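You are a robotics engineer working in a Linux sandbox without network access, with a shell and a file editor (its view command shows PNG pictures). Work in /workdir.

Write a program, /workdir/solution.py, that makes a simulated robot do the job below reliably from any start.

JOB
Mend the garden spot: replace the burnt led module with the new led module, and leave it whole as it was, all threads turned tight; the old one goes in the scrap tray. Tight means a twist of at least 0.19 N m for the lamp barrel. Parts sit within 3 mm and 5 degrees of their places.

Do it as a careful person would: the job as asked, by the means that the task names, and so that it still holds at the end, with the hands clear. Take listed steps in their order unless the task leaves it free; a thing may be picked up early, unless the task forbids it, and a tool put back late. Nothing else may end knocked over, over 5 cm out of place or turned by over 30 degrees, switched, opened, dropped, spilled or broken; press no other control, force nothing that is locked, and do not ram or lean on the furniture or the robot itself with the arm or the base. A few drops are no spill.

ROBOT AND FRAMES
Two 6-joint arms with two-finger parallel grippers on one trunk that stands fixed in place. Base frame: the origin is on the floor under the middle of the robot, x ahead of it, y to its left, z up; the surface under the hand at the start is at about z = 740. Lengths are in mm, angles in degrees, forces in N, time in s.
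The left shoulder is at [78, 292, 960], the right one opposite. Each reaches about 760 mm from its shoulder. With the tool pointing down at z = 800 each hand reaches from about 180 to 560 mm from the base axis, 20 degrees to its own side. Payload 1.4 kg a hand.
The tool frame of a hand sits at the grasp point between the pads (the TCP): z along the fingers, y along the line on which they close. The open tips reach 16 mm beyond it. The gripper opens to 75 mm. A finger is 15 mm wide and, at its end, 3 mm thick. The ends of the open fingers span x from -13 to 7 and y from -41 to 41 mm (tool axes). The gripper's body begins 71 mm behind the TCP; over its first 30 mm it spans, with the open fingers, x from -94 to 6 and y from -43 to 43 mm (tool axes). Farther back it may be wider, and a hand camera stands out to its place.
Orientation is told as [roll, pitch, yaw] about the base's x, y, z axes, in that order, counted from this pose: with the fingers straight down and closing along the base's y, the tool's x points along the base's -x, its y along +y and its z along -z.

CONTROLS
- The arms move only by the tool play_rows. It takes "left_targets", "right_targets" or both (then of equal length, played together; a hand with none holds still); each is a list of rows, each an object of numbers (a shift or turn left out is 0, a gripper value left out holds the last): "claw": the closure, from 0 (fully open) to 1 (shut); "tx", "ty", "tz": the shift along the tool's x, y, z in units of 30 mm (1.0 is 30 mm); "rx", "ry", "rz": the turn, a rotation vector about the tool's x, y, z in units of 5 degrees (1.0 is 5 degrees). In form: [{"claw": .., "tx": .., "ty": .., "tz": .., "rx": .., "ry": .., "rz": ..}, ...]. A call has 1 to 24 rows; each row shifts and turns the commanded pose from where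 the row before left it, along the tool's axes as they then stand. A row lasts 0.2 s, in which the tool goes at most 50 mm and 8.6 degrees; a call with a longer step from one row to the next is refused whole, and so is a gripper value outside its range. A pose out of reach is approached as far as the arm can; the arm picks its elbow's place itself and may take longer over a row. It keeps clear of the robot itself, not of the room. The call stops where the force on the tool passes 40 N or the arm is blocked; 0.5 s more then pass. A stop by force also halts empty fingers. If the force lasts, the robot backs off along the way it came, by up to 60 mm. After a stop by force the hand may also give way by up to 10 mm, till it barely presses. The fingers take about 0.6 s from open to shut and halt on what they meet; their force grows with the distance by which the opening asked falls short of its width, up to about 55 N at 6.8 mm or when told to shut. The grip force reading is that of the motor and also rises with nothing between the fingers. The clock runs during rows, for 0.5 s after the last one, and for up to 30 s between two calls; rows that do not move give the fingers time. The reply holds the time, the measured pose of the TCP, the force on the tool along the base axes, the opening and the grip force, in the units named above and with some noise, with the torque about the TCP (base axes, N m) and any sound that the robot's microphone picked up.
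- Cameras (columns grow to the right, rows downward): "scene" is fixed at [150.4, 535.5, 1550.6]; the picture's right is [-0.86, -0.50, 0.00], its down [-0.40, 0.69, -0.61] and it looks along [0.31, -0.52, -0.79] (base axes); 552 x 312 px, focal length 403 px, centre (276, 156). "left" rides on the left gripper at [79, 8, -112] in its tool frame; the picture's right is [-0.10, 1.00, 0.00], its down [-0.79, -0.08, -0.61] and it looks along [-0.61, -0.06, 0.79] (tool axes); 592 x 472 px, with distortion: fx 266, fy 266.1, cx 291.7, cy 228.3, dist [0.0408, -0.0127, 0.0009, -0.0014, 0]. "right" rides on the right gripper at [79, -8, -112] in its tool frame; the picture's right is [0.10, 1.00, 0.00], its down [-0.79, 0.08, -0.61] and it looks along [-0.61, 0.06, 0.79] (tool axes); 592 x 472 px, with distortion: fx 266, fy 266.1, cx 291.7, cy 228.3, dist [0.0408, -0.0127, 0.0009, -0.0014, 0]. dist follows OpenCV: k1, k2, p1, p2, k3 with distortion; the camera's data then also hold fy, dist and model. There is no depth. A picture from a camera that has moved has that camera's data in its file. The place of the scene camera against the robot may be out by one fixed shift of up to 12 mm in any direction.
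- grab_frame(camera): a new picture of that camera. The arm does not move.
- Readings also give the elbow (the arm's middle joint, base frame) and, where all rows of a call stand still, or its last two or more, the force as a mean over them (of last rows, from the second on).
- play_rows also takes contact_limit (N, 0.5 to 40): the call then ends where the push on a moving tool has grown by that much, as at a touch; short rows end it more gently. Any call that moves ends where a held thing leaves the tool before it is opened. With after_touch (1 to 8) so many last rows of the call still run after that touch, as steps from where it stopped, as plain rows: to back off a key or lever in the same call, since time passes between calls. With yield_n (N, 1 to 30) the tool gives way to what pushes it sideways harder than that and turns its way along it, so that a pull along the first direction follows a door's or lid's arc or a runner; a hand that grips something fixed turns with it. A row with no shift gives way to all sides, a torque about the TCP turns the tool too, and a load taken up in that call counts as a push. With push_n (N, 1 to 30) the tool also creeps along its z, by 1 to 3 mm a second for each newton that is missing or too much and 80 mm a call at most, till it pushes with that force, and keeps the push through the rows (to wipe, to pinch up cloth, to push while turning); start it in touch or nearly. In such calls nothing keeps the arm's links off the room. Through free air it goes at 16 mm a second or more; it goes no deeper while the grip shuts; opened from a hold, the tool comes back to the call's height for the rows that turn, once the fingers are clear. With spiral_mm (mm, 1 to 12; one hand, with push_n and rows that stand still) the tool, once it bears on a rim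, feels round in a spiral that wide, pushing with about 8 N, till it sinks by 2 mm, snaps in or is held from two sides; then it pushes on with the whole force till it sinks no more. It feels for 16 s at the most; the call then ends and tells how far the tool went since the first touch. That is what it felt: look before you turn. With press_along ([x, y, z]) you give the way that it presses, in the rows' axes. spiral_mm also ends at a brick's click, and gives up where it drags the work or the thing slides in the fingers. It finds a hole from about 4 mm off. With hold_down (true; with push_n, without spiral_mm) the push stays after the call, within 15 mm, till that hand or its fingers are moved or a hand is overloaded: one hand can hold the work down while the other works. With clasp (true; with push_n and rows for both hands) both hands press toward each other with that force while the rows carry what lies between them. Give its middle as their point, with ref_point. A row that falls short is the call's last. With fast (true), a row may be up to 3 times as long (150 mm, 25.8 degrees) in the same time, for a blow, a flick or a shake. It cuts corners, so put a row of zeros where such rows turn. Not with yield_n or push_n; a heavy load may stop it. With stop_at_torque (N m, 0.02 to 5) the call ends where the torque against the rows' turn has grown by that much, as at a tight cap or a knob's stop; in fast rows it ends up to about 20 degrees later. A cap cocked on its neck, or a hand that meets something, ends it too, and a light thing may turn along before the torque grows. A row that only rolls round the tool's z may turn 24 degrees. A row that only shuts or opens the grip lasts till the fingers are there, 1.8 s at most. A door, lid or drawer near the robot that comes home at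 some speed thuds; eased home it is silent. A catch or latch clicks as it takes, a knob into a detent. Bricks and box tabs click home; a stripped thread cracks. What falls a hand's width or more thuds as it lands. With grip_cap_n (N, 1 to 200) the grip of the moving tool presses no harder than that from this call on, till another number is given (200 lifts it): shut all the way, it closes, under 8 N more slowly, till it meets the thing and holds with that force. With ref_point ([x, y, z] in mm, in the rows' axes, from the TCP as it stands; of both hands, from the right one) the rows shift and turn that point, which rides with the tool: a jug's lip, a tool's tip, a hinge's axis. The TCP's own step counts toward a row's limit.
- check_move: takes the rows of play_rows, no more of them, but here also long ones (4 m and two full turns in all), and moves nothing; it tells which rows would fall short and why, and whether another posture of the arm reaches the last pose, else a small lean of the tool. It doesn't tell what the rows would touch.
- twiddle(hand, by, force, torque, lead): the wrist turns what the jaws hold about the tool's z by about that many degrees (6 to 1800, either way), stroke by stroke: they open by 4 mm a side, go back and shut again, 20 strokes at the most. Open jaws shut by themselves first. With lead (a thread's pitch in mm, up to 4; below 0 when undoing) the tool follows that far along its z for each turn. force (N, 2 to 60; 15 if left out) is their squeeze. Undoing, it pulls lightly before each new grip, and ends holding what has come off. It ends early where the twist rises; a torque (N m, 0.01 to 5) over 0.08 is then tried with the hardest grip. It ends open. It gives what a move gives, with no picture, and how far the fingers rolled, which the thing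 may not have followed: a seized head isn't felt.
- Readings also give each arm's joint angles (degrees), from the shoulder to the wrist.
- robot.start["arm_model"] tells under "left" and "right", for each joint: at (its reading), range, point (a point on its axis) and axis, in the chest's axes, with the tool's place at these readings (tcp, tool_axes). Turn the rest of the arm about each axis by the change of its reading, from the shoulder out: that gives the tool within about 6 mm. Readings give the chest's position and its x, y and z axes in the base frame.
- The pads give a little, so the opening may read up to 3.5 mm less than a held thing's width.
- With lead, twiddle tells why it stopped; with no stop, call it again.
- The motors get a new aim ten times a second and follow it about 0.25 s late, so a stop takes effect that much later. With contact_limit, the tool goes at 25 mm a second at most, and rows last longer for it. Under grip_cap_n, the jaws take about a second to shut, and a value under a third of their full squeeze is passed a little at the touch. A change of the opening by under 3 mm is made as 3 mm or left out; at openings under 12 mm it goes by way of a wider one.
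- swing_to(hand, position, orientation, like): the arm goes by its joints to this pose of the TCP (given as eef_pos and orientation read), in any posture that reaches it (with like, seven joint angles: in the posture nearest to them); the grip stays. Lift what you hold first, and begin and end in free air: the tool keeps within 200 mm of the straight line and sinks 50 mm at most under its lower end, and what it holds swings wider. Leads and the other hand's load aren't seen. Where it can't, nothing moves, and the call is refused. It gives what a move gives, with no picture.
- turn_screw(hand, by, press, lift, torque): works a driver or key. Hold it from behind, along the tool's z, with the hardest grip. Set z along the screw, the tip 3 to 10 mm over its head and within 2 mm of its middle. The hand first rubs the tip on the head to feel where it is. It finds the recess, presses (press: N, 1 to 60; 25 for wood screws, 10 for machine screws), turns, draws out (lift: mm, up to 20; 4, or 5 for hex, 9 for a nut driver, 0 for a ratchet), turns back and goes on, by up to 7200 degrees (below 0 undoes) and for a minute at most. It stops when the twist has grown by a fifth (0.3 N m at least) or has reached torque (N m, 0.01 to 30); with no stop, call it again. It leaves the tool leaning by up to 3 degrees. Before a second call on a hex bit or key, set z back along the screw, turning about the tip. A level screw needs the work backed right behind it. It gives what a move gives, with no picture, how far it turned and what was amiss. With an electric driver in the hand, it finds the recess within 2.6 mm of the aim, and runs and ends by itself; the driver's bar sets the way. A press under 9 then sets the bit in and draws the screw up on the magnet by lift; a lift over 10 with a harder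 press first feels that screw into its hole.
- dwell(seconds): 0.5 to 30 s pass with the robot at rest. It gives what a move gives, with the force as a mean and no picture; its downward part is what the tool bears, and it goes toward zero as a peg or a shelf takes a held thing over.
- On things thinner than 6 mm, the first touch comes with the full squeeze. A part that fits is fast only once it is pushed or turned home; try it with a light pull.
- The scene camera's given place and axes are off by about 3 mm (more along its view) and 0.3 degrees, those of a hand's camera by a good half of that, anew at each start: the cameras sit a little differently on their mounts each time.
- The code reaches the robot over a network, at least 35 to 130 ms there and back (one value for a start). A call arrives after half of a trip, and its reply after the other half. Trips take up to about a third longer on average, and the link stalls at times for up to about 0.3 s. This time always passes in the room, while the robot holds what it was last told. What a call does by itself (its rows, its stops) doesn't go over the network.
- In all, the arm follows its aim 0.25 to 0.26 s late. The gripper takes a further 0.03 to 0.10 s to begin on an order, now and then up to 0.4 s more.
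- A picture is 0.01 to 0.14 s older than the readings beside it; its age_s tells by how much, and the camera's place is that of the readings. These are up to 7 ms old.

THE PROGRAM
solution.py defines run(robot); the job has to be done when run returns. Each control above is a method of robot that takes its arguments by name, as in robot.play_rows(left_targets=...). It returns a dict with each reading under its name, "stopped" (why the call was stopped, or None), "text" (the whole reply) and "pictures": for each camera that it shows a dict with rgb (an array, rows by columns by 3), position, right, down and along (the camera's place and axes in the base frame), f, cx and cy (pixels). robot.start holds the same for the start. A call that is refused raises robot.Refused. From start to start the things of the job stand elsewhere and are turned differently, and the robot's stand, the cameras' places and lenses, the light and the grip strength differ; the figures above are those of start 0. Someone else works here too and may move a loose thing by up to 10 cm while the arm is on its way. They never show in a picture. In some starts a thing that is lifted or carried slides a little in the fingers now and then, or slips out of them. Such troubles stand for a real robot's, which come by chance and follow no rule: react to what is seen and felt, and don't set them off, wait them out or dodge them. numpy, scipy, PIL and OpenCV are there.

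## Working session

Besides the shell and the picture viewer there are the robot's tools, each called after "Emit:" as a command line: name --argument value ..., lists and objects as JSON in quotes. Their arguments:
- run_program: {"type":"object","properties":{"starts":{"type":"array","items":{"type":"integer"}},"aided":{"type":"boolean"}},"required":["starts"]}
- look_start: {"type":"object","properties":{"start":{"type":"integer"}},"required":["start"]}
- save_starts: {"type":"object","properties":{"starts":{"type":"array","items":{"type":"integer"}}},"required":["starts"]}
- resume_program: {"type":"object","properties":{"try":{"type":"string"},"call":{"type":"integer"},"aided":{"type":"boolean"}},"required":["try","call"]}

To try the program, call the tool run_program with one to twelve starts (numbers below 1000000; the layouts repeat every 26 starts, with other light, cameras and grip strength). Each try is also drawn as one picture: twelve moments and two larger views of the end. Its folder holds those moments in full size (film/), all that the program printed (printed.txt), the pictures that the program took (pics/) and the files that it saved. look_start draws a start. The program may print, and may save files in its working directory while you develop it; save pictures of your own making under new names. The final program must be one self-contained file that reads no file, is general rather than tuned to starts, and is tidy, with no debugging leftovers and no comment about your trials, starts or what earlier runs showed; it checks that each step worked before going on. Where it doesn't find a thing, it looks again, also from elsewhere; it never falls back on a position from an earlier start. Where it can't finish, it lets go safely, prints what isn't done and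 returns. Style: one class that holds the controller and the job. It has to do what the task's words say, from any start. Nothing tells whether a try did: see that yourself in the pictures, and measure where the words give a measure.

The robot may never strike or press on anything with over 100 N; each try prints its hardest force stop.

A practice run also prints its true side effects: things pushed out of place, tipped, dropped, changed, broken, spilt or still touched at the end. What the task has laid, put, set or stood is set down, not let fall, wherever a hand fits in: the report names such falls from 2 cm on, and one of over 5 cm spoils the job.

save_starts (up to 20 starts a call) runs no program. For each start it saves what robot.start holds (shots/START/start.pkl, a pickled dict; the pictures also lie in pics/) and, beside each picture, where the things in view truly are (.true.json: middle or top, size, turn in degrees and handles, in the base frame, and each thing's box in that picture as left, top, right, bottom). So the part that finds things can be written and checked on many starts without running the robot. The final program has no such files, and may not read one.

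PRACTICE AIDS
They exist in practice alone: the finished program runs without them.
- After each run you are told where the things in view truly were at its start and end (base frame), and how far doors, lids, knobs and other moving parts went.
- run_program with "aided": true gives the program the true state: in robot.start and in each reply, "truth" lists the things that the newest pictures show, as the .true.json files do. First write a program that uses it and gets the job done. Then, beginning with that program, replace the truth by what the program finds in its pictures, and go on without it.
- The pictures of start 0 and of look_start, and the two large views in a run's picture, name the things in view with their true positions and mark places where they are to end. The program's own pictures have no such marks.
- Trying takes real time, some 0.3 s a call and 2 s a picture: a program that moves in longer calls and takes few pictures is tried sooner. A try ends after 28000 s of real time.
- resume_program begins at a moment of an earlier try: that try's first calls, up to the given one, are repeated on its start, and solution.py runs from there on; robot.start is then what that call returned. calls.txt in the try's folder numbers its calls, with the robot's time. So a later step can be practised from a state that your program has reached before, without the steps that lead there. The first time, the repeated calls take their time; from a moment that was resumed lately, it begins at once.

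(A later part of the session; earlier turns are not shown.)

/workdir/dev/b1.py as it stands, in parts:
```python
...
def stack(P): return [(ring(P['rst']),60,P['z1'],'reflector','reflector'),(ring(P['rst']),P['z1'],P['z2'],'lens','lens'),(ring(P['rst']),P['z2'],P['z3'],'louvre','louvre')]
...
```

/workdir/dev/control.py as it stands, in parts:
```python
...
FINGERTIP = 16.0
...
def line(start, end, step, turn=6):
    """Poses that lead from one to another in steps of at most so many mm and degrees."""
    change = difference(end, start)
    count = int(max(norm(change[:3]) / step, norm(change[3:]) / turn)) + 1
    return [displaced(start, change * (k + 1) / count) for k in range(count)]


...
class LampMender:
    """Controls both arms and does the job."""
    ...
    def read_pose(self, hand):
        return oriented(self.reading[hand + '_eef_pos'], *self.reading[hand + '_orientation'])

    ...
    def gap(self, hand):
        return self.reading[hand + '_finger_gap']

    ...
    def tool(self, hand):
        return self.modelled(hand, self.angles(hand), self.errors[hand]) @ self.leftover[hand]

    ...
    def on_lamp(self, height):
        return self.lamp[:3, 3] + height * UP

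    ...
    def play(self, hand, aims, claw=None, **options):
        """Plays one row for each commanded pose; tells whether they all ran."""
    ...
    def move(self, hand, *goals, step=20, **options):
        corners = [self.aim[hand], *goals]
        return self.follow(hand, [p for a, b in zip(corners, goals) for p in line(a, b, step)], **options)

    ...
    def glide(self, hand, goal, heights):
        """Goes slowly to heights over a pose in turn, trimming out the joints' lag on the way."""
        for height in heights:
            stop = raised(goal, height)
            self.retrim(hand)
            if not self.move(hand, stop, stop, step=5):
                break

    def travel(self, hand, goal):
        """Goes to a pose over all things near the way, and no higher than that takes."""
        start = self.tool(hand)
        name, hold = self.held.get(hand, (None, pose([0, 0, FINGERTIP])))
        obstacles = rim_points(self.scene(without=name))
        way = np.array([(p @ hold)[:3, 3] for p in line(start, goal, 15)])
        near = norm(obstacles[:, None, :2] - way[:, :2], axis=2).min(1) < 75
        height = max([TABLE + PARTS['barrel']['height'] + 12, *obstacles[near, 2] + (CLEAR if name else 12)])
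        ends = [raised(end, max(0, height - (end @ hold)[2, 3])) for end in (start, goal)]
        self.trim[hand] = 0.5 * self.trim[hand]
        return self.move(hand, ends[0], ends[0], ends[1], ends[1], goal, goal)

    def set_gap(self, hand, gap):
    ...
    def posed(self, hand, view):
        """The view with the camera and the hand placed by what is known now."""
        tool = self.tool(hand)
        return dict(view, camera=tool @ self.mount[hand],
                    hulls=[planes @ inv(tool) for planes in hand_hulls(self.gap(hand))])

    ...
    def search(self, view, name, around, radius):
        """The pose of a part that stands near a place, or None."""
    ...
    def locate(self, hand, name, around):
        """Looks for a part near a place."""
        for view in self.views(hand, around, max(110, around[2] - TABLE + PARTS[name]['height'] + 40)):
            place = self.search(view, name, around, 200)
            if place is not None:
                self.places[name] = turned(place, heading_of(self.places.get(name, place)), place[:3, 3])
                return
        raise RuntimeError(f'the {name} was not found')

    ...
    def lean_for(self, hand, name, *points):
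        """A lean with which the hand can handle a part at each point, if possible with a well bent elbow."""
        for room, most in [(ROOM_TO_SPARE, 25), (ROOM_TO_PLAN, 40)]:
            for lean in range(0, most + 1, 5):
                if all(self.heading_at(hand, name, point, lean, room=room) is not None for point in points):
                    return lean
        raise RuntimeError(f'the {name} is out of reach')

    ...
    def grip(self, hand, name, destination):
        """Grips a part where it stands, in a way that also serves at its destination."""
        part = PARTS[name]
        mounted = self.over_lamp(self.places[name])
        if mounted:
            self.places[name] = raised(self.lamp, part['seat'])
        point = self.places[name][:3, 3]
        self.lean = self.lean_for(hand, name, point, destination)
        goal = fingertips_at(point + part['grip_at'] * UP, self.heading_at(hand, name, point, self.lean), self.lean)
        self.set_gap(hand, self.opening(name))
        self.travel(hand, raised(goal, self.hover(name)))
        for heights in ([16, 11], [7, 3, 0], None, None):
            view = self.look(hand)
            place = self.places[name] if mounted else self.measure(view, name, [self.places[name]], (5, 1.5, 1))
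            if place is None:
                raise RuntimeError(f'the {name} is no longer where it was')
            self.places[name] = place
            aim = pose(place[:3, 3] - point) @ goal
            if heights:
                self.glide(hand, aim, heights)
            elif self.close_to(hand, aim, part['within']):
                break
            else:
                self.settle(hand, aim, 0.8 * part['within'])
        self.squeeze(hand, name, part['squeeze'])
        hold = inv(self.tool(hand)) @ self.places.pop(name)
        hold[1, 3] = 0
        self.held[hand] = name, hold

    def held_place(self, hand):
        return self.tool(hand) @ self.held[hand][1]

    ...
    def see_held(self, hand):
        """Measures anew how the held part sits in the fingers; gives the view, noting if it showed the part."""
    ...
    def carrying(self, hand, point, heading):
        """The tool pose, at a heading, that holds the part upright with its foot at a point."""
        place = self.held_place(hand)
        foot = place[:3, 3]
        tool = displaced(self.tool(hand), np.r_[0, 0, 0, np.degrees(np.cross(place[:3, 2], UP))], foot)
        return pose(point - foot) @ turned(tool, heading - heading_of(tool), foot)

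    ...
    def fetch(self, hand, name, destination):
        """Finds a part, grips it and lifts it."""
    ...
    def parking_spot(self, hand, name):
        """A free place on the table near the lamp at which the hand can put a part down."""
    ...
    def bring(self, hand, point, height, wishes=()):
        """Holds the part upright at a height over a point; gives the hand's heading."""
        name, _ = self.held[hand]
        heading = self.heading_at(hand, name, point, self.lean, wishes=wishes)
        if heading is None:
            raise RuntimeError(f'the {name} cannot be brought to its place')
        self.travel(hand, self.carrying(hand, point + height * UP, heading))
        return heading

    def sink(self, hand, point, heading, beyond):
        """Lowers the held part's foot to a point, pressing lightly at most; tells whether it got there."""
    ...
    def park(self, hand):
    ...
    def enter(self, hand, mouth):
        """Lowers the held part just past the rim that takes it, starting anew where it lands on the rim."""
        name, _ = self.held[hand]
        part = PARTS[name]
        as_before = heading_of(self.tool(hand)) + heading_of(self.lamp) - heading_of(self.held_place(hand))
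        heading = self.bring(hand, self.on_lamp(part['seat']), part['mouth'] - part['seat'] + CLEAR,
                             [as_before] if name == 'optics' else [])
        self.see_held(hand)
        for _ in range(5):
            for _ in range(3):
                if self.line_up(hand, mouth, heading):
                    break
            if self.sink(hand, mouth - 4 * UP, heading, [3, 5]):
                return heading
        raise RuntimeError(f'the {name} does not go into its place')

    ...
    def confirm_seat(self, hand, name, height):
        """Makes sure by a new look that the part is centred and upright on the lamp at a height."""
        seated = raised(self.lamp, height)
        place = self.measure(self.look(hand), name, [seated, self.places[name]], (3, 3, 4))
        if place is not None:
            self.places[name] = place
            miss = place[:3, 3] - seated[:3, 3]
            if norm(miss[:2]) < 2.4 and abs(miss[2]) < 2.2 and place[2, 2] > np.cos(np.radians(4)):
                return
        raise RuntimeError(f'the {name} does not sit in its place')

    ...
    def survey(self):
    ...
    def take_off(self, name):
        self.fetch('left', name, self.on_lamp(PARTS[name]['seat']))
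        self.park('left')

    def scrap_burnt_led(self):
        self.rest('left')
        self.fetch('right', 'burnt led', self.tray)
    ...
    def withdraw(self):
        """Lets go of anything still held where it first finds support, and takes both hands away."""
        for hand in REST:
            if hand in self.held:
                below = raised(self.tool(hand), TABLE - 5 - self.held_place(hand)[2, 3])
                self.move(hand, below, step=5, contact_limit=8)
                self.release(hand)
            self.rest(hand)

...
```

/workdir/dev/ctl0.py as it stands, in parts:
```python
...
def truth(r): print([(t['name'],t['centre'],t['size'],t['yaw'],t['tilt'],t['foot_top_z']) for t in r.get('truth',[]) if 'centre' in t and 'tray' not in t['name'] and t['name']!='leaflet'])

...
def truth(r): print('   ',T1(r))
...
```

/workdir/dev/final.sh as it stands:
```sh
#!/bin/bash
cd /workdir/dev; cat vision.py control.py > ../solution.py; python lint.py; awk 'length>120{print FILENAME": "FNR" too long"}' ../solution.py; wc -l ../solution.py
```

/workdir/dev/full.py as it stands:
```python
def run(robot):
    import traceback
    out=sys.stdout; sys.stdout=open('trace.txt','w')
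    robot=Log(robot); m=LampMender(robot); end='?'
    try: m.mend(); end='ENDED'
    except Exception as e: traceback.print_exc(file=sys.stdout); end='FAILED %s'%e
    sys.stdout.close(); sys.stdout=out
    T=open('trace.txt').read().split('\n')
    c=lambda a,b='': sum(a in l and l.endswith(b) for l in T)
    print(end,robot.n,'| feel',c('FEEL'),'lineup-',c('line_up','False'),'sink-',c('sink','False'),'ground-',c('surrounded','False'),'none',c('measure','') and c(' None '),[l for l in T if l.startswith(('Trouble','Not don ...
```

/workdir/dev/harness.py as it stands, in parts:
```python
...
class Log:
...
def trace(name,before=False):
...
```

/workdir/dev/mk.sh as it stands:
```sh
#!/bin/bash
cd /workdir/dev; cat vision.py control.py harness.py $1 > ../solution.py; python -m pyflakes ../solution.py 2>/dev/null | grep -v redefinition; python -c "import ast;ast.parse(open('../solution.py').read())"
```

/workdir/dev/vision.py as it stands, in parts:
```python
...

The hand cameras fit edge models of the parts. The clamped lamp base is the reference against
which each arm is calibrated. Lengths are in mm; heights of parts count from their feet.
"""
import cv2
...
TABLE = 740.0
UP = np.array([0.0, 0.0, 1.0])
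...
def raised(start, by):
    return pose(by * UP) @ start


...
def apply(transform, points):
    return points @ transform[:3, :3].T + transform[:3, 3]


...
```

```bash
cd /workdir/dev; cp control.py control_v4.py; cp vision.py vision_v4.py; python - <<'E'
import re
s=open('control.py').read()
def rep(a,b,n=1):
    global s
    assert s.count(a)==n,(a,s.count(a))
    s=s.replace(a,b)
rep("""        return self.move(hand, ends[0], ends[0], ends[1], ends[1], goal, goal)
""","""        if not self.move(hand, ends[0], ends[0], ends[1], ends[1], goal, goal):
            if name:
                self.see_held(hand)
            raise RuntimeError('the hand was stopped on its way')
""")
rep("""        self.park('left')

    def scrap""","""        self.park('left')
        self.locate('left', name, self.places[name][:3, 3])

    def scrap""")
rep("f'the {name} was not found'","f'cannot find the {name} standing upright'")
rep("f'the {name} is out of reach'","f'cannot reach the {name}'")
rep("f'the {name} is no longer where it was'","f'lost sight of the {name}'")
rep("f'the {name} does not go into its place'","f'cannot get the {name} into place'")
rep("f'the {name} does not sit in its place'","f'cannot see the {name} seated'")
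rep("f'the {name} cannot be brought to its place'","f'cannot bring the {name} there'")
rep("""        below = raised(self.tool(hand), TABLE - 5 - self.held_place(hand)[2, 3])
                self.move(hand, below, step=5, contact_limit=8)
""","""        tool = self.tool(hand)
                self.move(hand, raised(tool, TABLE + 4 - apply(tool, FINGERTIP * UP)[2]), step=5, contact_limit=8)
""")
open('control.py','w').write(s)
v=open('vision.py').read()
a='''The hand cameras fit edge models of the parts. The clamped lamp base is the reference against
which each arm is calibrated. Lengths are in mm; heights of parts count from their feet.
'''
b='''The optics (reflector, lens and louvre) are moved as one stack. The hand cameras fit edge models of
the parts, and the clamped lamp base is the reference against which each arm is calibrated.
Lengths are in mm; heights of parts count from their feet.
'''
assert a in v
open('vision.py','w').write(v.replace(a,b))
E
diff control_v4.py control.py; ./final.sh; grep -h "measure optics None" ../runs/0{29,30,33}_start*/trace.txt | wc -l; grep -h "measure barrel None" ../runs/0{29,30,33}_start*/trace.txt | wc -l;  grep -h "led None" ../runs/0{29,30,33}_start*/trace.txt | wc -l
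```

```text
258c258,261
<         return self.move(hand, ends[0], ends[0], ends[1], ends[1], goal, goal)
---
>         if not self.move(hand, ends[0], ends[0], ends[1], ends[1], goal, goal):
>             if name:
>                 self.see_held(hand)
>             raise RuntimeError('the hand was stopped on its way')
405c408
<         raise RuntimeError(f'the {name} was not found')
---
>         raise RuntimeError(f'cannot find the {name} standing upright')
459c462
<         raise RuntimeError(f'the {name} is out of reach')
---
>         raise RuntimeError(f'cannot reach the {name}')
479c482
<                 raise RuntimeError(f'the {name} is no longer where it was')
---
>                 raise RuntimeError(f'lost sight of the {name}')
583c586
<             raise RuntimeError(f'the {name} cannot be brought to its place')
---
>             raise RuntimeError(f'cannot bring the {name} there')
651c654
<         raise RuntimeError(f'the {name} does not go into its place')
---
>         raise RuntimeError(f'cannot get the {name} into place')
672c675
<         raise RuntimeError(f'the {name} does not sit in its place')
---
>         raise RuntimeError(f'cannot see the {name} seated')
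763a767
>         self.locate('left', name, self.places[name][:3, 3])
819,820c823,824
<                 below = raised(self.tool(hand), TABLE - 5 - self.held_place(hand)[2, 3])
<                 self.move(hand, below, step=5, contact_limit=8)
---
>                 tool = self.tool(hand)
>                 self.move(hand, raised(tool, TABLE + 4 - apply(tool, FINGERTIP * UP)[2]), step=5, contact_limit=8)
1194 ../solution.py
0
12
67
```

```bash
cd /workdir/runs; python - <<'E'
import glob,collections
c=collections.Counter()
for f in sorted(glob.glob('029_*/trace.txt')+glob.glob('030_*/trace.txt')+glob.glob('033_*/trace.txt')):
    ctx=''
    for l in open(f):
        if l.startswith('> '): ctx=l.split(')')[0].split('[')[0]
        if l.strip().startswith('measure') and ' None ' in l:
            c[(ctx,l.split(' None')[0].strip())]+=1
for k,v in c.most_common(): print(v,k)
E
grep -h -B3 -A2 "measure barrel None" 0{29,30,33}_start*/trace.txt | cut -c1-170 | head -60
```

```text
54 ('> locate (left,new led,', 'measure new led')
12 ('> set_down (right,', 'measure burnt led')
6 ('> enter (left,', 'measure barrel')
4 ('> lift (left', 'measure barrel')
1 ('> set_down (left,', 'measure barrel')
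1 ('> locate (left,barrel,', 'measure barrel')
1 ('> locate (right,burnt led,', 'measure burnt led')
      truth louvre[461, 91, 852] t0 y-90| barrel[459, 91, 900] t1 y-54|
   glide [37. 59. 82.] [ 0.8  0.2  3.8 -0.2 -0.6  0.1]
   look #106 left 264 0.95  at [  0.7  -0.  190.2]/0.8 surprise [-1.4 -1.2 -0.7  0.1 -0.1 -0. ] F [-3.6, 2.1, -1.7] gap 52.5
   measure barrel None 50 0.3 [-1.3 -1.2  0.8 -0.9  0.4 -0. ]
   measure barrel None 81 0.56 [-12.5  -6.2 -15.9  -6.4  13.6  -0.1]
   parking_spot (left,barrel) -> [368. 148. 740.]
> set_down (left,[368. 148. 740.],green) t=206 #106
      truth barrel[363, 154, 796] t1 y-23|
      truth barrel[364, 153, 795] t1 y-23|
   look #109 left 258 0.84  at [-93.2  66.3  85.2]/0.4 surprise [ 1.6  0.1  0.7 -0.7 -0.2 -0.1] F [-0.5, -0.5, -1.1] gap 52.5
   measure barrel None 47 0.28 [-0.4 -1.5 -1.7 -0.6 -0.2  0. ]
   measure barrel [-93.8  63.4  19.8]/0.9 137 0.9 [ -8.1 -12.2 -17.6 -13.1   9.2  -0.1]
   surrounded_by ({},green,[368. 148. 740.],39.00) -> True
--
      truth barrel[359, -7, 924] t0 y-48|
   glide [33. 53. 72. 92.] [ 0.7 -0.6  1.  -0.2 -0.3  0.1]
   look #122 left 228 0.94  at [ -0.3   0.5 196.9]/5.0 surprise [-1.6  0.5 -1.3  0.1  0.4 -0.1] F [-0.2, 0.3, -2.7] gap 52.9
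   measure barrel None 94 0.58 [ 0.  -0.3  0.7 -0.2 -0.1  0. ]
   measure barrel [ -0.3   0.4 148. ]/1.2 102 0.62 [-0.  -0.2  0.3  1.   0.5  0. ]
   parking_spot (left,barrel) -> [260.  52. 740.]
--
> close_lamp () t=420 #277
> locate (left,barrel,[261.3   51.56 739.35]) t=420 #277
   look #280 left 174 0.96  at [-110.2   75.5  127.8]/0.7 surprise [ 0.1 -0.8 -0.3 -0.3  0.1 -0. ] F [-0.1, 0.6, 0.1] gap 65.3
   measure barrel None 11 0.09 [ 8.3  2.8  0.3  0.   0.1 -0. ]
   measure barrel [-117.5  119.2   -1.4]/0.2 95 0.95 [ 2.  -0.1 -3.4 -0.2  0.1  0. ]
> grip (left,barrel,[363.14 -11.3  796.  ]) t=425 #280
--
   glide [33. 53. 72. 92.] [-0.3 -0.4  3.5 -0.4 -0.7  0.1]
      truth lens[461, 92, 842] t0 y-90|
   look #118 left 245 0.95  at [  0.4  -2.7 200.3]/6.0 surprise [-0.5 -1.  -1.1 -0.1  0.2 -0.1] F [-0.3, -0.5, -1.2] gap 53.0
   measure barrel None 99 0.58 [ 0.1 -0.2  0.2 -0.1 -0.3  0. ]
   measure barrel [ -0.7  -2.3 150.2]/0.7 101 0.6 [-0.1  0.  -0.2  1.1  0.8  0. ]
   parking_spot (left,barrel) -> [368. 148. 740.]
--
> enter (left,[463.27  85.31 858.15]) t=466 #324
      truth barrel[462, 95, 924] t1 y-47|
   look #328 left 262 0.97  at [  2.1   1.6 197.3]/6.6 surprise [ 0.3  0.6 -1.8 -0.2  0.1 -0.2] F [0.0, -0.6, -1.0] gap 53.0
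   measure barrel None 99 0.6 [-0.1 -0.   0.1 -0.2 -0.4 -0. ]
   measure barrel None 102 0.6 [-0.3  0.2 -0.2  1.   0.7  0.1]
      truth barrel[459, 96, 915] t0 y-47|
      truth barrel[461, 94, 912] t1 y-47|
--
      truth barrel[387, 62, 925] t2 y-147|
      truth barrel[414, 47, 922] t0 y177|
   look #319 left 220 0.99  at [  4.1   1.6 196.4]/0.4 surprise [ 1.2  0.5 -1.9  0.3 -0.2  0.3] F [2.0, -1.1, 0.2] gap 52.8
   measure barrel None 88 0.54 [-0.  -0.1 -0.4  0.2 -0.2 -0. ]
   measure barrel None 88 0.54 [ 0.  -0.1 -0.4  0.2 -0.2 -0. ]
      truth barrel[411, 47, 914] t0 y177|
      truth barrel[411, 47, 908] t0 y176|
      truth barrel[412, 46, 907] t1 y176|
   glide [15 12] [ 1.2  0.   0.7  0.1 -0.1  0.1]
   look #324 left 230 0.99  at [  2.7   0.6 181.7]/0.2 surprise [0.5 0.5 0.1 0.1 0.2 0. ] F [2.4, -1.5, -0.3] gap 52.8
   measure barrel None 91 0.6 [-0.1 -0.  -0.3  0.1 -0.1 -0. ]
   measure barrel None 91 0.6 [-0.1 -0.  -0.3  0.1 -0.1 -0. ]
      truth barrel[410, 45, 902] t0 y175|
      truth barrel[410, 45, 899] t1 y175|
```

```bash
cd /workdir/runs; python - <<'E'
import glob,re
for f in sorted(glob.glob('02[5-9]_*/trace.txt')+glob.glob('030_*/trace.txt')+glob.glob('033_*/trace.txt')):
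    out=[]
    for l in open(f):
        m=re.match(r'\s*measure (barrel|optics|new led|burnt led) \[.*\]/\S+ \d+ \S+ \[(.*)\]',l)
        if m:
            d=[float(v) for v in m.group(2).split()]
            if d[2]<-4.5: out.append((m.group(1),d[2]))
        if l.startswith('Trouble'): out.append(l.strip()[9:])
    if out: print(f.split('/')[0],out)
E
cd ../dev; ./mk.sh full.py
```

```text
025_start11 [('barrel', -4.6)]
029_start19 [('barrel', -17.6)]
030_start101 [('barrel', -29.1)]
030_start107 [('barrel', -6.6)]
033_start202 ['the burnt led slipped out of the fingers.']
```

Emit:
run_program --starts '[202,2004,19,101,107,2000]' --aided true

```text
start 202: the program ran to its end; ended at 529 s after 359 calls; force stops 0; side effects: none; picture: runs/037_start202/film.png
truly, at the start (base frame, mm): led module middle [329.0, 256.0, 751.0], turned -84.0 degrees; daylight lens middle [360.0, -7.0, 842.0], turned -90.0 degrees; honeycomb louvre middle [360.0, -7.0, 852.0], turned -90.0 degrees; lamp barrel middle [360.0, -7.0, 827.0], turned -90.0 degrees; scrap tray top [317.0, -239.0, 744.0], turned -103.0 degrees; scrap tray middle [317.0, -239.0, 754.0], turned -103.0 degrees; spares tray middle [329.0, 256.0, 747.0], turned -84.0 degrees; leaflet middle [604.0, -54.0, 873.0], turned -89.0 degrees
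truly, at the end (base frame, mm): led module middle [360.0, -7.0, 807.0], turned -122.0 degrees; beam reflector middle [354.0, 122.0, 759.0], turned -70.0 degrees; daylight lens middle [270.0, -17.0, 762.0], turned 63.0 degrees; honeycomb louvre middle [260.0, -12.0, 762.0], turned 63.0 degrees; lamp barrel middle [259.0, 58.0, 775.0], turned -155.0 degrees; burnt led module middle [318.0, -243.0, 751.0], turned -120.0 degrees; scrap tray top [317.0, -239.0, 744.0], turned -103.0 degrees; spares tray middle [329.0, 256.0, 747.0], turned -84.0 degrees; scrap tray middle [317.0, -239.0, 754.0], turned -103.0 degrees
ENDED 359 | feel 0 lineup- 1 sink- 1 ground- 0 none 2 ['Trouble: cannot see the optics seated.', 'Trouble: the fingers missed the optics.', 'Trouble: the fingers missed the optics.', 'Trouble: the fingers missed the optics.', 'Trouble: the fingers missed the optics.', 'Not done: put the optics back; screw the barrel on tight.']

start 2004: the program ran to its end; ended at 652 s after 403 calls; force stops 0; side effects: none; picture: runs/037_start2004/film.png
truly, at the start (base frame, mm): led module middle [497.0, 335.0, 751.0], turned -51.0 degrees; daylight lens middle [460.0, 43.0, 842.0], turned -90.0 degrees; honeycomb louvre middle [460.0, 43.0, 852.0], turned -90.0 degrees; lamp barrel middle [460.0, 43.0, 827.0], turned -90.0 degrees; scrap tray top [473.0, -274.0, 744.0], turned -116.0 degrees; spares tray middle [497.0, 335.0, 747.0], turned -51.0 degrees; scrap tray middle [473.0, -274.0, 754.0], turned -116.0 degrees
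truly, at the end (base frame, mm): daylight lens middle [459.0, 43.0, 842.0], turned -89.0 degrees; honeycomb louvre middle [459.0, 43.0, 852.0], turned -89.0 degrees; lamp barrel middle [460.0, 43.0, 827.0], turned -109.0 degrees; burnt led module middle [475.0, -275.0, 751.0], turned -127.0 degrees; scrap tray top [473.0, -274.0, 744.0], turned -116.0 degrees; scrap tray middle [473.0, -274.0, 754.0], turned -116.0 degrees; spares tray middle [497.0, 335.0, 747.0], turned -51.0 degrees
ENDED 403 | feel 0 lineup- 3 sink- 0 ground- 0 none 1 ['The lamp is mended.']

start 19: the program ran to its end; ended at 642 s after 406 calls; force stops 0; side effects: none; picture: runs/037_start19/film.png
truly, at the start (base frame, mm): led module middle [426.0, 290.0, 751.0], turned -96.0 degrees; honeycomb louvre middle [460.0, 93.0, 852.0], turned -90.0 degrees; lamp barrel middle [460.0, 93.0, 827.0], turned -90.0 degrees; scrap tray top [443.0, -121.0, 744.0], turned -94.0 degrees; spares tray middle [426.0, 290.0, 747.0], turned -96.0 degrees; scrap tray middle [443.0, -121.0, 754.0], turned -94.0 degrees
truly, at the end (base frame, mm): daylight lens middle [460.0, 94.0, 842.0], turned -91.0 degrees; honeycomb louvre middle [460.0, 93.0, 852.0], turned -89.0 degrees; lamp barrel middle [460.0, 93.0, 827.0], turned -56.0 degrees; burnt led module middle [448.0, -122.0, 751.0], turned -109.0 degrees; scrap tray top [443.0, -121.0, 744.0], turned -94.0 degrees; spares tray middle [426.0, 290.0, 747.0], turned -96.0 degrees; scrap tray middle [443.0, -121.0, 754.0], turned -94.0 degrees
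ENDED 406 | feel 0 lineup- 2 sink- 1 ground- 0 none 1 ['The lamp is mended.']

start 101: the program ran to its end; ended at 640 s after 399 calls; force stops 0; side effects: none; picture: runs/037_start101/film.png
truly, at the start (base frame, mm): led module middle [421.0, 216.0, 751.0], turned -77.0 degrees; honeycomb louvre middle [460.0, -7.0, 852.0], turned -90.0 degrees; lamp barrel middle [460.0, -7.0, 827.0], turned -90.0 degrees; scrap tray top [520.0, -318.0, 744.0], turned -121.0 degrees; spares tray middle [421.0, 216.0, 747.0], turned -77.0 degrees; scrap tray middle [520.0, -318.0, 754.0], turned -121.0 degrees
truly, at the end (base frame, mm): daylight lens middle [460.0, -8.0, 842.0], turned -88.0 degrees; honeycomb louvre middle [460.0, -8.0, 852.0], turned -88.0 degrees; lamp barrel middle [460.0, -7.0, 827.0], turned -42.0 degrees; burnt led module middle [522.0, -319.0, 751.0], turned -130.0 degrees; scrap tray top [520.0, -318.0, 744.0], turned -121.0 degrees; spares tray middle [421.0, 216.0, 747.0], turned -77.0 degrees; scrap tray middle [520.0, -318.0, 754.0], turned -121.0 degrees
ENDED 399 | feel 0 lineup- 0 sink- 0 ground- 0 none 3 ['Trouble: lost sight of the barrel.', 'The lamp is mended.']

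start 107: the program ran to its end; ended at 626 s after 389 calls; force stops 0; side effects: none; picture: runs/037_start107/film.png
truly, at the start (base frame, mm): led module middle [443.0, 356.0, 751.0], turned -121.0 degrees; honeycomb louvre middle [410.0, 93.0, 852.0], turned -90.0 degrees; lamp barrel middle [410.0, 93.0, 827.0], turned -90.0 degrees; scrap tray top [380.0, -136.0, 744.0], turned -79.0 degrees; scrap tray middle [380.0, -136.0, 754.0], turned -79.0 degrees; spares tray middle [443.0, 356.0, 747.0], turned -121.0 degrees; leaflet middle [655.0, 68.0, 873.0], turned -93.0 degrees
truly, at the end (base frame, mm): daylight lens middle [409.0, 93.0, 842.0], turned -90.0 degrees; honeycomb louvre middle [409.0, 93.0, 852.0], turned -90.0 degrees; lamp barrel middle [410.0, 93.0, 827.0], turned -49.0 degrees; burnt led module middle [385.0, -139.0, 751.0], turned -110.0 degrees; scrap tray top [380.0, -136.0, 744.0], turned -79.0 degrees; scrap tray middle [380.0, -136.0, 754.0], turned -79.0 degrees; spares tray middle [443.0, 356.0, 747.0], turned -121.0 degrees
ENDED 389 | feel 0 lineup- 0 sink- 1 ground- 0 none 7 ['The lamp is mended.']

start 2000: the program ran to its end; ended at 621 s after 401 calls; force stops 0; side effects: none; picture: runs/037_start2000/film.png
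truly, at the start (base frame, mm): led module middle [387.0, 317.0, 751.0], turned -112.0 degrees; honeycomb louvre middle [410.0, 43.0, 852.0], turned -90.0 degrees; lamp barrel middle [410.0, 43.0, 827.0], turned -90.0 degrees; scrap tray top [404.0, -143.0, 744.0], turned -83.0 degrees; scrap tray middle [404.0, -143.0, 754.0], turned -83.0 degrees; spares tray middle [387.0, 317.0, 747.0], turned -112.0 degrees; leaflet middle [665.0, 10.0, 873.0], turned -90.0 degrees
truly, at the end (base frame, mm): daylight lens middle [410.0, 43.0, 842.0], turned -90.0 degrees; honeycomb louvre middle [411.0, 44.0, 852.0], turned -90.0 degrees; lamp barrel middle [410.0, 43.0, 827.0], turned -57.0 degrees; burnt led module middle [407.0, -143.0, 751.0], turned -110.0 degrees; scrap tray top [404.0, -143.0, 744.0], turned -83.0 degrees; spares tray middle [387.0, 317.0, 747.0], turned -112.0 degrees; scrap tray middle [404.0, -143.0, 754.0], turned -83.0 degrees
ENDED 401 | feel 0 lineup- 1 sink- 0 ground- 0 none 1 ['The lamp is mended.']
```

```bash
cd /workdir/runs; awk '/> put_in \(optics/{p=1} p' 037_start202/trace.txt | cut -c1-210 | head -60; echo; grep -n "Trouble\|heard\|left the tool" 037_start*/trace.txt | cut -c1-200
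```

```text
> put_in (optics) t=386 #243
> locate (left,optics,[367.5 137.  739. ]) t=386 #243
   look #246 left 213 0.98  at [-16.3 146.6 124.7]/1.0 surprise [-0.6 -1.3  0.2 -1.  -0.5 -0.3] F [1.8, -1.4, -0.1] gap 49.6
   measure optics [ -3.1 140.   -1.7]/0.2 93 0.86 [ 0.1  0.1 -0.7 -0.2  0.1  0. ]
> grip (left,optics,[370.64  -2.96 800.  ]) t=390 #246
   lean_for (left,optics,[367.58 137.08 738.34],[370.64  -2.96 800.  ]) -> 0
   look #250 left 191 0.95  at [ -2.2 141.7  89.1]/0.4 surprise [-0.  -0.6  0.6  0.  -0.1  0. ] F [-1.2, 0.3, 0.4] gap 64.4
   measure optics [ -3.2 140.1  -1.5]/0.2 116 0.89 [-0.1  0.   0.2 -0.   0.  -0. ]
   glide [16 11] [0.8 0.5 0.1 0.  0.  0.2]
   look #254 left 152 0.93  at [ -1.2 141.6  38.4]/0.3 surprise [1.2 1.1 0.7 0.2 0.2 0.3] F [0.4, 0.6, 0.8] gap 64.4
   measure optics [ -3.5 139.9  -0.4]/0.3 167 0.95 [-0.3 -0.2  1.1  0.1  0.2 -0. ]
   glide [7 3 0] [ 0.8 -1.1  0.2 -0.  -0.2  0. ]
   look #259 left 135 0.94  at [ -2.8 139.7  28.8]/0.2 surprise [-0.1  0.9  1.   0.3  0.3  0.1] F [-0.3, 0.2, 0.6] gap 64.4
   measure optics [ -3.8 140.5   0.6]/0.5 179 0.92 [-0.3  0.6  1.   0.3  0.2 -0. ]
      truth lens[356, 133, 782] t0 y-73| louvre[356, 134, 793] t0 y-73| reflector[356, 133, 759] t0 y-72|
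> lift (left) t=408 #260
      truth lens[357, 132, 792] t0 y-73| louvre[357, 133, 802] t0 y-73| reflector[357, 132, 768] t0 y-72|
      truth lens[356, 133, 801] t0 y-73| louvre[356, 133, 812] t0 y-73| reflector[356, 133, 778] t0 y-72|
   glide [22.] [ 0.3 -0.7 -1.9 -0.1 -0.3 -0.1]
      truth lens[356, 133, 802] t0 y-73|
   look #264 left 175 0.87  at [ -2.2 138.9  45.5]/0.4 surprise [ 0.2 -1.4 -2.3 -0.3 -0.1 -0.1] F [0.3, 0.0, -1.8] gap 41.2
   measure optics [ -1.9 138.6  18.8]/0.5 157 0.95 [ 0.7 -0.5  0.4 -0.2  0.2 -0. ]
> enter (left,[370.64  -2.96 804.  ]) t=412 #264
      truth lens[359, -4, 870] t1 y-90| louvre[359, -4, 880] t1 y-89| reflector[354, 122, 759] t0 y-70|
      truth lens[359, -4, 869] t1 y-90|
   look #267 left 338 0.92  at [ -1.4   3.3 122.4]/1.1 surprise [-1.3  1.1 -0.2  0.4 -0.  -0.1] F [0.6, -0.2, -0.1] gap 40.9
   measure optics [-0.1  2.3 87.1]/1.6 94 0.64 [ 0.8 -1.  -8.6 -1.5 -0.9 -0. ]
      truth lens[364, -8, 866] t1 y-90| louvre[363, -8, 877] t1 y-89|
      truth lens[360, -5, 861] t1 y-90| louvre[360, -4, 872] t1 y-89|
      truth lens[360, -5, 860] t1 y-90| louvre[360, -4, 870] t1 y-89|
   glide [15 12] [-0.3  2.1  1.8  0.4  0.1 -0.1]
   look #272 left 361 0.92  at [  0.3   2.7 113. ]/2.3 surprise [ 1.2  0.3 -0.1  0.3  0.2  0.2] F [-0.5, -0.4, 0.2] gap 40.9
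   measure optics [ 1.7  1.3 77. ]/0.8 95 0.66 [ 1.  -1.4 -0.7 -1.3 -0.7  0. ]
      truth lens[361, -7, 855] t2 y-90| louvre[361, -7, 865] t2 y-89|
      truth lens[360, -6, 853] t2 y-90| louvre[360, -6, 863] t2 y-89|
      truth lens[360, -6, 851] t2 y-90| louvre[360, -6, 862] t2 y-89|
   glide [9. 6. 4.] [ 0.  -0.1  0.4  0.1  0.2 -0.2]
   line_up (left,[370.64  -2.96 804.  ],-44.39) -> True
      truth lens[358, -5, 841] t3 y-90| louvre[358, -5, 852] t3 y-89|
      truth lens[358, -5, 840] t3 y-90| louvre[358, -5, 851] t3 y-89|
   look #278 left 347 0.96  at [-1.6  2.4 93.9]/3.7 surprise [ 1.   0.2 -0.5  0.1  0.2  0.1] F [-0.8, 1.7, -0.4] gap 40.9
   measure optics [-2.   2.3 58.7]/1.8 103 0.75 [-1.1  0.6  0.8  0.3  1.   0. ]
   sink (left,[370.64  -2.96 800.  ],-44.39,(3,5)) -> True
   enter (left,[370.64  -2.96 804.  ]) -> -44.39
> release (left) t=429 #278
      truth module[360, -8, 807] t0 y-121| lens[275, -6, 762] t90 y-117| louvre[266, -2, 762] t90 y-117| barrel[259, 58, 775] t0 y-155|
      truth lens[270, -17, 762] t90 y63| louvre[260, -12, 762] t90 y63|
   look #282 left 326 0.97  at [ -0.8   1.2 163.8]/3.3 surprise [-0.3 -0.5 -0.5  0.1 -0.1  0.1] F [1.1, 0.2, 0.0] gap 64.7
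   measure optics None 36 0.41 [-1.6  1.8 -1.5 -1.3 -1.7 -0. ]
Trouble: cannot see the optics seated.
> start_over () t=434 #282
SAVED c284.pkl at 284
> put_in (optics) t=436 #284
> grip (left,optics,[370.64  -2.96 800.  ]) t=436 #284
   lean_for (left,optics,[370.64  -2.96 800.  ],[370.64  -2.96 800.  ]) -> 0
   look #288 left 346 0.96  at [ -2.    3.3 145.5]/1.4 surprise [-2.1 -0.5 -0.4  0.3  0.4 -0.3] F [3.1, -2.1, 0.3] gap 64.7
   glide [16 11] [ 0.3 -0.5  0.9 -0.1 -0.1  0.4]
   look #292 left 386 0.95  at [  0.5   0.9 101. ]/0.3 surprise [ 0.2  1.3  1.  -0.  -0.1  0.1] F [-0.4, 0.2, 1.8] gap 64.7
   glide [7 3 0] [ 0.6 -0.9  0.7 -0.2 -0.1 -0.2]
   look #297 left 398 0.96  at [ 1.1  0.  88.2]/0.3 surprise [ 0.5  0.9 -0.5 -0.1 -0.1  0.2] F [-0.2, -0.8, 0.7] gap 64.7

037_start101/trace.txt:274:Trouble: lost sight of the barrel.
037_start2004/trace.txt:133:      #168 play_rows [] stopped in row 1 (right hand): the held thing left the tool; the commanded pose is now the
037_start202/trace.txt:279:Trouble: cannot see the optics seated.
037_start202/trace.txt:291:Trouble: the fingers missed the optics.
037_start202/trace.txt:304:Trouble: the fingers missed the optics.
037_start202/trace.txt:317:Trouble: the fingers missed the optics.
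037_start202/trace.txt:330:Trouble: the fingers missed the optics.
```

View /workdir/runs/037_start202/film.png

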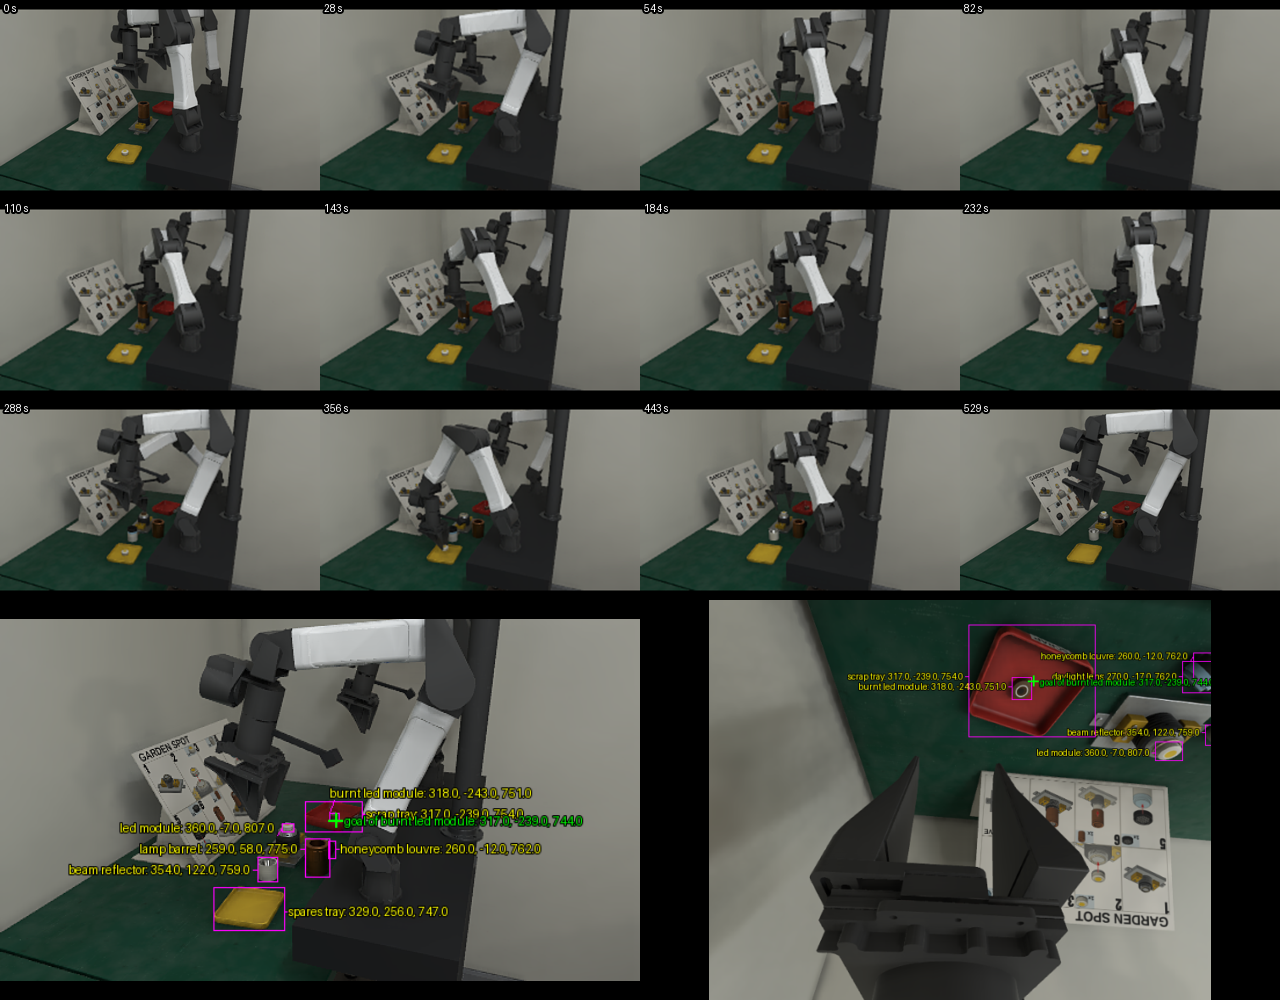

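```bash
cd /workdir/runs; ls 037_start202/pics | tail -30 | tr '\n' ' '; echo; for s in 0 1 2 3 4 5 6 7 8 9 10 12; do echo "-- $s"; grep -v "^new led\|^led" 036_start$s/printed.txt | cut -c1-200; done; cat ../dev/ld.py ../dev/ov.py | head -80
```

```text
317_left.json 317_left.png 321_left.json 321_left.png 327_left.json 327_left.png 332_left.json 332_left.png 337_left.json 337_left.png 345_left.json 345_left.png 349_left.json 349_left.png 355_left.json 355_left.png 363_left.json 363_left.png 367_left.json 367_left.png 373_left.json 373_left.png 381_left.json 381_left.png 385_left.json 385_left.png 390_left.json 390_left.png 396_left.json 396_left.png 
-- 0
barrel row 3/16 hand [-69.  44. 199.] barr[-158.   56.   27.] t90
optics row 8/15 hand [-49. 127. 113.] refl[-48. 102.  19.] t0 lens[-48. 102.  42.] t0 louv[-49. 102.  52.] t0
-- 1
barrel row 4/17 hand [-70.  56. 198.] barr[-139.   23.   27.] t90
optics row 8/15 hand [-48. 125. 112.] refl[-72. 126.  22.] t90 lens[-107.  143.   22.] t90 louv[-143.  163.    6.] t180
-- 2
barrel row 5/16 hand [-98.  61. 197.] barr[-149.   98.   35.] t180
optics row 6/15 hand [-38. 131. 130.] refl[115. 204.  22.] t90 lens[-85. 260.  10.] t180 louv[-127.  232.    6.] t180
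-- 3
barrel row 10/17 hand [-101.   62.  145.] barr[-107.   61.   35.] t0
optics row 6/15 hand [ 43. 121. 126.] refl[30. 99. 21.] t90 lens[ 50. 150.  10.] t180 louv[ 72. 203.  15.] t151
-- 4
barrel row 6/16 hand [-99.  63. 196.] barr[-181.   41.   35.] t180
optics row 11/15 hand [-75. 111.  61.] refl[-77. 108.  19.] t0 lens[-77. 108.  42.] t0 louv[-77. 108.  52.] t0
-- 5
barrel row 5/24 hand [-47.  28. 199.] barr[-99.  53.  35.] t180
optics row 10/14 hand [-100.  -66.   62.] refl[-102.  -66.   19.] t0 lens[-102.  -66.   42.] t0 louv[-102.  -66.   52.] t0
-- 6
barrel row 7/17 hand [-106.   65.  198.] barr[-83.  46.  35.] t0
optics row 3/14 hand [-60. -45. 129.] refl[ 0.  0. 79.] t0 lens[-254.    4.   17.] t102 louv[-681. -195. -734.] t180
-- 7
barrel row 18/24 hand [-101.   60.  197.] barr[-94.  54.  35.] t0
optics row 8/16 hand [-27. 144. 126.] refl[-57. 127.  22.] t90 lens[-93. 151.  21.] t90 louv[-101.  159.   21.] t90
-- 8
barrel row 6/17 hand [-50. 114. 199.] barr[-135.  200.   27.] t90
optics row 7/15 hand [-50. 127. 130.] refl[-27. 132.  22.] t90 lens[-31. 184.  10.] t180 louv[-40. 228.  17.] t146
-- 9
barrel row 3/16 hand [-70.  38. 197.] barr[-128.   93.   27.] t90
optics row 10/14 hand [-115.  -17.   66.] refl[-115.  -21.   19.] t0 lens[-115.  -21.   42.] t0 louv[-115.  -21.   52.] t0
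-- 10
barrel row 4/20 hand [-57.  18. 198.] barr[-150.   65.   27.] t90
optics row 7/16 hand [-40. 136. 128.] refl[-32. 133.  22.] t90 lens[-44. 200.  10.] t180 louv[-33. 224.  21.] t90
-- 12
barrel row 5/16 hand [-101.   61.  197.] barr[-173.   34.   35.] t180
optics row 6/15 hand [-78. 108. 126.] refl[-94.  63.  22.] t90 lens[-130.   81.   21.] t90 louv[-140.   84.   21.] t90
import pickle,glob,numpy as np,sys
np.set_printoptions(precision=2, suppress=True, linewidth=220)
def load(run,notes=False):
    f=open(f'/workdir/runs/{run}/log.pkl','rb'); out=[]
    while True:
        try: x=pickle.load(f)
        except EOFError: break
        if notes or x[0]!='note': out.append(x)
    return out
"""ov.py run idx... : overlay predicted edges on looks (by call number)"""
import sys,pickle
src=open('/workdir/dev/vision.py').read()+open('/workdir/dev/control.py').read(); exec(src)
np.set_printoptions(precision=2,suppress=True,linewidth=200)
def load(path):
    out=[]
    with open(path,'rb') as f:
        while True:
            try: out.append(pickle.load(f))
            except EOFError: return out
def looks(run):
    import glob
    L=load(glob.glob('/workdir/runs/%s*/log.pkl'%run)[0]); n=0; out={}; last=None; rd=L[0][2]
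    for name,kw,r in L[1:]:
        if name!='note':
            n+=1
            if name=='grab_frame': last=r
            else: rd=r
        elif kw['kind']=='look':
            p=last['pictures'][kw['hand']]; v=dict(p,rgb=p['rgb'].astype(np.float32),camera=kw['camera'],hulls=[E@inv(kw['tool']) for E in hand_hulls(kw['gap'])])
            places=dict(kw['places'],**{nm:kw['tool']@hold for h,(nm,hold) in kw['held'].items() if h==kw['hand']})
            out[n]=dict(kw,view=v,all=places,reading=rd,pic=p)
    return out
def draw(view,items,s=2,crop=None):
    im=cv2.resize((255*(view['rgb'][...,::-1]/255.)**.75).astype(np.uint8),None,fx=s,fy=s,interpolation=cv2.INTER_CUBIC)
    for X,c in items:
        for u,v in project(view,X): cv2.circle(im,(int((u+.5)*s),int((v+.5)*s)),1 if s>1 else 0,c,-1)
    im=np.ascontiguousarray(im[::-1,::-1])
    return np.ascontiguousarray(im[crop[1]*s:crop[3]*s,crop[0]*s:crop[2]*s]) if crop else im
def overlay(k,s=2,crop=None):
    sc=[(k['lamp'],BASE)]+[(p,SHAPES[n]) for n,p in k['all'].items()]; it=[]
    for i in range(len(sc)):
        X=visible_edges(k['view'],[sc[i]]+sc[:i]+sc[i+1:],'ground')[0]
        if len(X): it.append((apply(sc[i][0],X),(255,255,0) if i==0 else (255,0,255)))
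    return draw(k['view'],it,s,crop)
if __name__=='__main__':
    import argparse
    a=argparse.ArgumentParser(); a.add_argument('run'); a.add_argument('n',type=int,nargs='+'); a.add_argument('-s',type=int,default=1); a.add_argument('-c',type=int,default=2); a.add_argument('--crop',type=int,nargs=4); a=a.parse_args()
    K=looks(a.run); ims=[]
    for n in a.n:
        im=overlay(K[n],a.s,a.crop); cv2.putText(im,str(n),(5,15),0,.5,(0,255,255)); ims.append(im); print(n,'age',K[n]['pic'].get('age_s'))
    while len(ims)%a.c and len(ims)>a.c: ims.append(0*ims[0])
    cv2.imwrite('/workdir/pics/z.png',np.vstack([np.hstack(ims[i:i+a.c]) for i in range(0,len(ims),a.c)]))
```

```bash
cd /workdir/runs; python - <<'E'
import cv2,glob,numpy as np
ims=[]
for r in ['036_start1','036_start8','036_start10','036_start3']:
    f=sorted(glob.glob(r+'/pics/*_left.png'))[-1]; im=cv2.imread(f); im=(255*(im/255.)**.75).astype(np.uint8)[::-1,::-1]; ims.append(np.ascontiguousarray(im)); print(f)
cv2.imwrite('/workdir/pics/z.png',np.vstack([np.hstack(ims[:2]),np.hstack(ims[2:])]))
E
grep -n "measure barrel\|measure optics\|measure .* led" 037_start{19,107,2000,101}/trace.txt | python -c "
import sys,re
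for l in sys.stdin:
    m=re.search(r'\[([^\]]*)\]\s*$',l); d=[float(v) for v in m.group(1).split()]
    if (abs(d[2])>3.5 or abs(d[0])+abs(d[1])>8) and 'new led None' not in l: print(l.rstrip()[:150])
" | head -30
```

```text
036_start1/pics/234_left.png
036_start8/pics/237_left.png
036_start10/pics/232_left.png
036_start3/pics/239_left.png
037_start101/trace.txt:172:   measure new led [-37.3 220.6   1. ]/0.0 42 0.93 [ 5.2 -3.5 -0.4 -0.  -0.   0. ]
037_start101/trace.txt:280:   measure barrel None 7 0.06 [ 5.  -4.   0.3  0.   0.  -0. ]
```

View /workdir/pics/z.png

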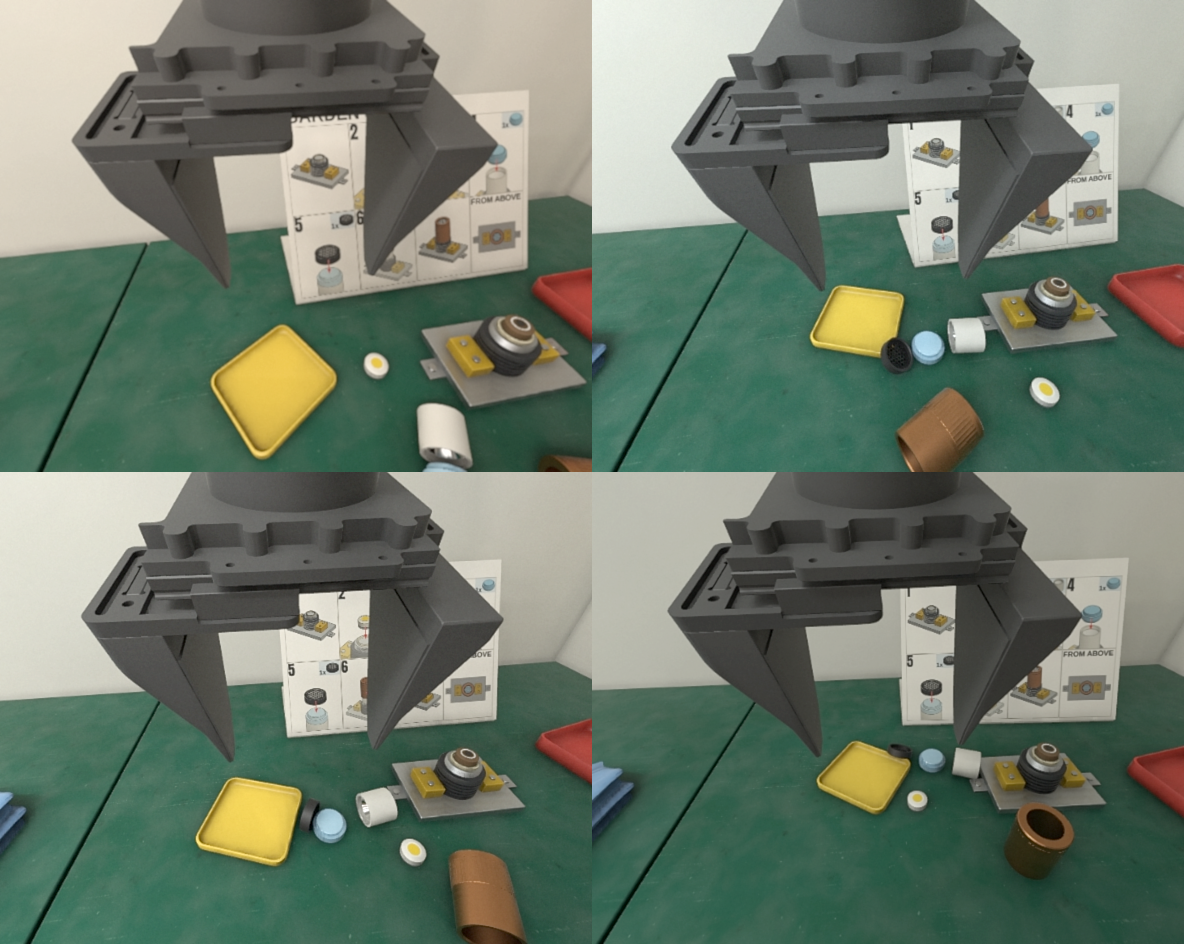

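```bash
cd /workdir/dev; cat > x11.py <<'E'
def run(robot):
    out=sys.stdout; sys.stdout=open('trace.txt','w')
    robot=Log(robot); m=LampMender(robot); h='left'
    m.survey(); lamp=np.array(robot.truth['lamp barrel']['centre'][:2])
    m.take_off('barrel'); m.fetch(h,'optics',m.on_lamp(60))
    keys=('beam reflector','daylight lens','honeycomb louvre')
    def state(): return ' '.join('%s%s t%d'%(k.split()[-1][:4],(np.array(robot.truth[k]['centre'])-np.r_[lamp,740]).round(),robot.truth[k]['tilt']) for k in keys if k in robot.truth)
    spot=m.parking_spot(h,'optics'); heading,=[m.bring(h,spot,36)]; m.see_held(h)
    m.glide(h,m.carrying(h,spot,heading),[20,10]); m.sink(h,spot,heading,[5])
    low=m.command[h]; over=low.copy(); over[:3,3]+=np.r_[m.lamp[:2,3]-spot[:2],100]; high=raised(low,100)
    def go(*ws,step=20):
        c=[m.command[h],*ws]; return m.play(h,[p for a,b in zip(c,ws) for p in line(a,b,step)])
    def level(): return robot.truth['honeycomb louvre']['centre'][2]-m.read_pose(h)[2,3]
    ev=[]
    for k in range(36):
        m.play(h,[m.command[h]],1-47/75); m.play(h,[m.command[h]]*2,1.0,grip_cap_n=30); l0=level(); bad=False
        for tag,ws,st in (('lift',[raised(low,14),raised(low,24)],4),('out',[high,high,over,over],20),('back',[high,high,raised(low,36),raised(low,36)],20),('down',[low,low],6)):
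            ok=go(*ws,step=st); l=level(); T=robot.truth
            apart=abs(T[keys[2]]['centre'][2]-T[keys[0]]['centre'][2]-33.5)>3 if keys[0] in T else False
            if not ok or abs(l-l0)>3.5 or apart:
                m.reading=robot.dwell(seconds=2)
                print('cycle',k,tag,'ok',ok,'slide %.0f'%(l0-l),'gap',m.gap(h),state(),(m.reading['stopped'] or '')[:50],file=out); l0=l
                if apart or not ok: bad=True; break
                ev.append(1)
                if tag!='down': 
                    go(high,raised(low,40)); m.play(h,line(m.command[h],low,3)[:24],contact_limit=6); m.play(h,[m.command[h]],1-50/75); go(low,low); break
        if bad: break
    print('cycles',k+1,file=out)
E
./mk.sh x11.py
```

```text
(no output)
```

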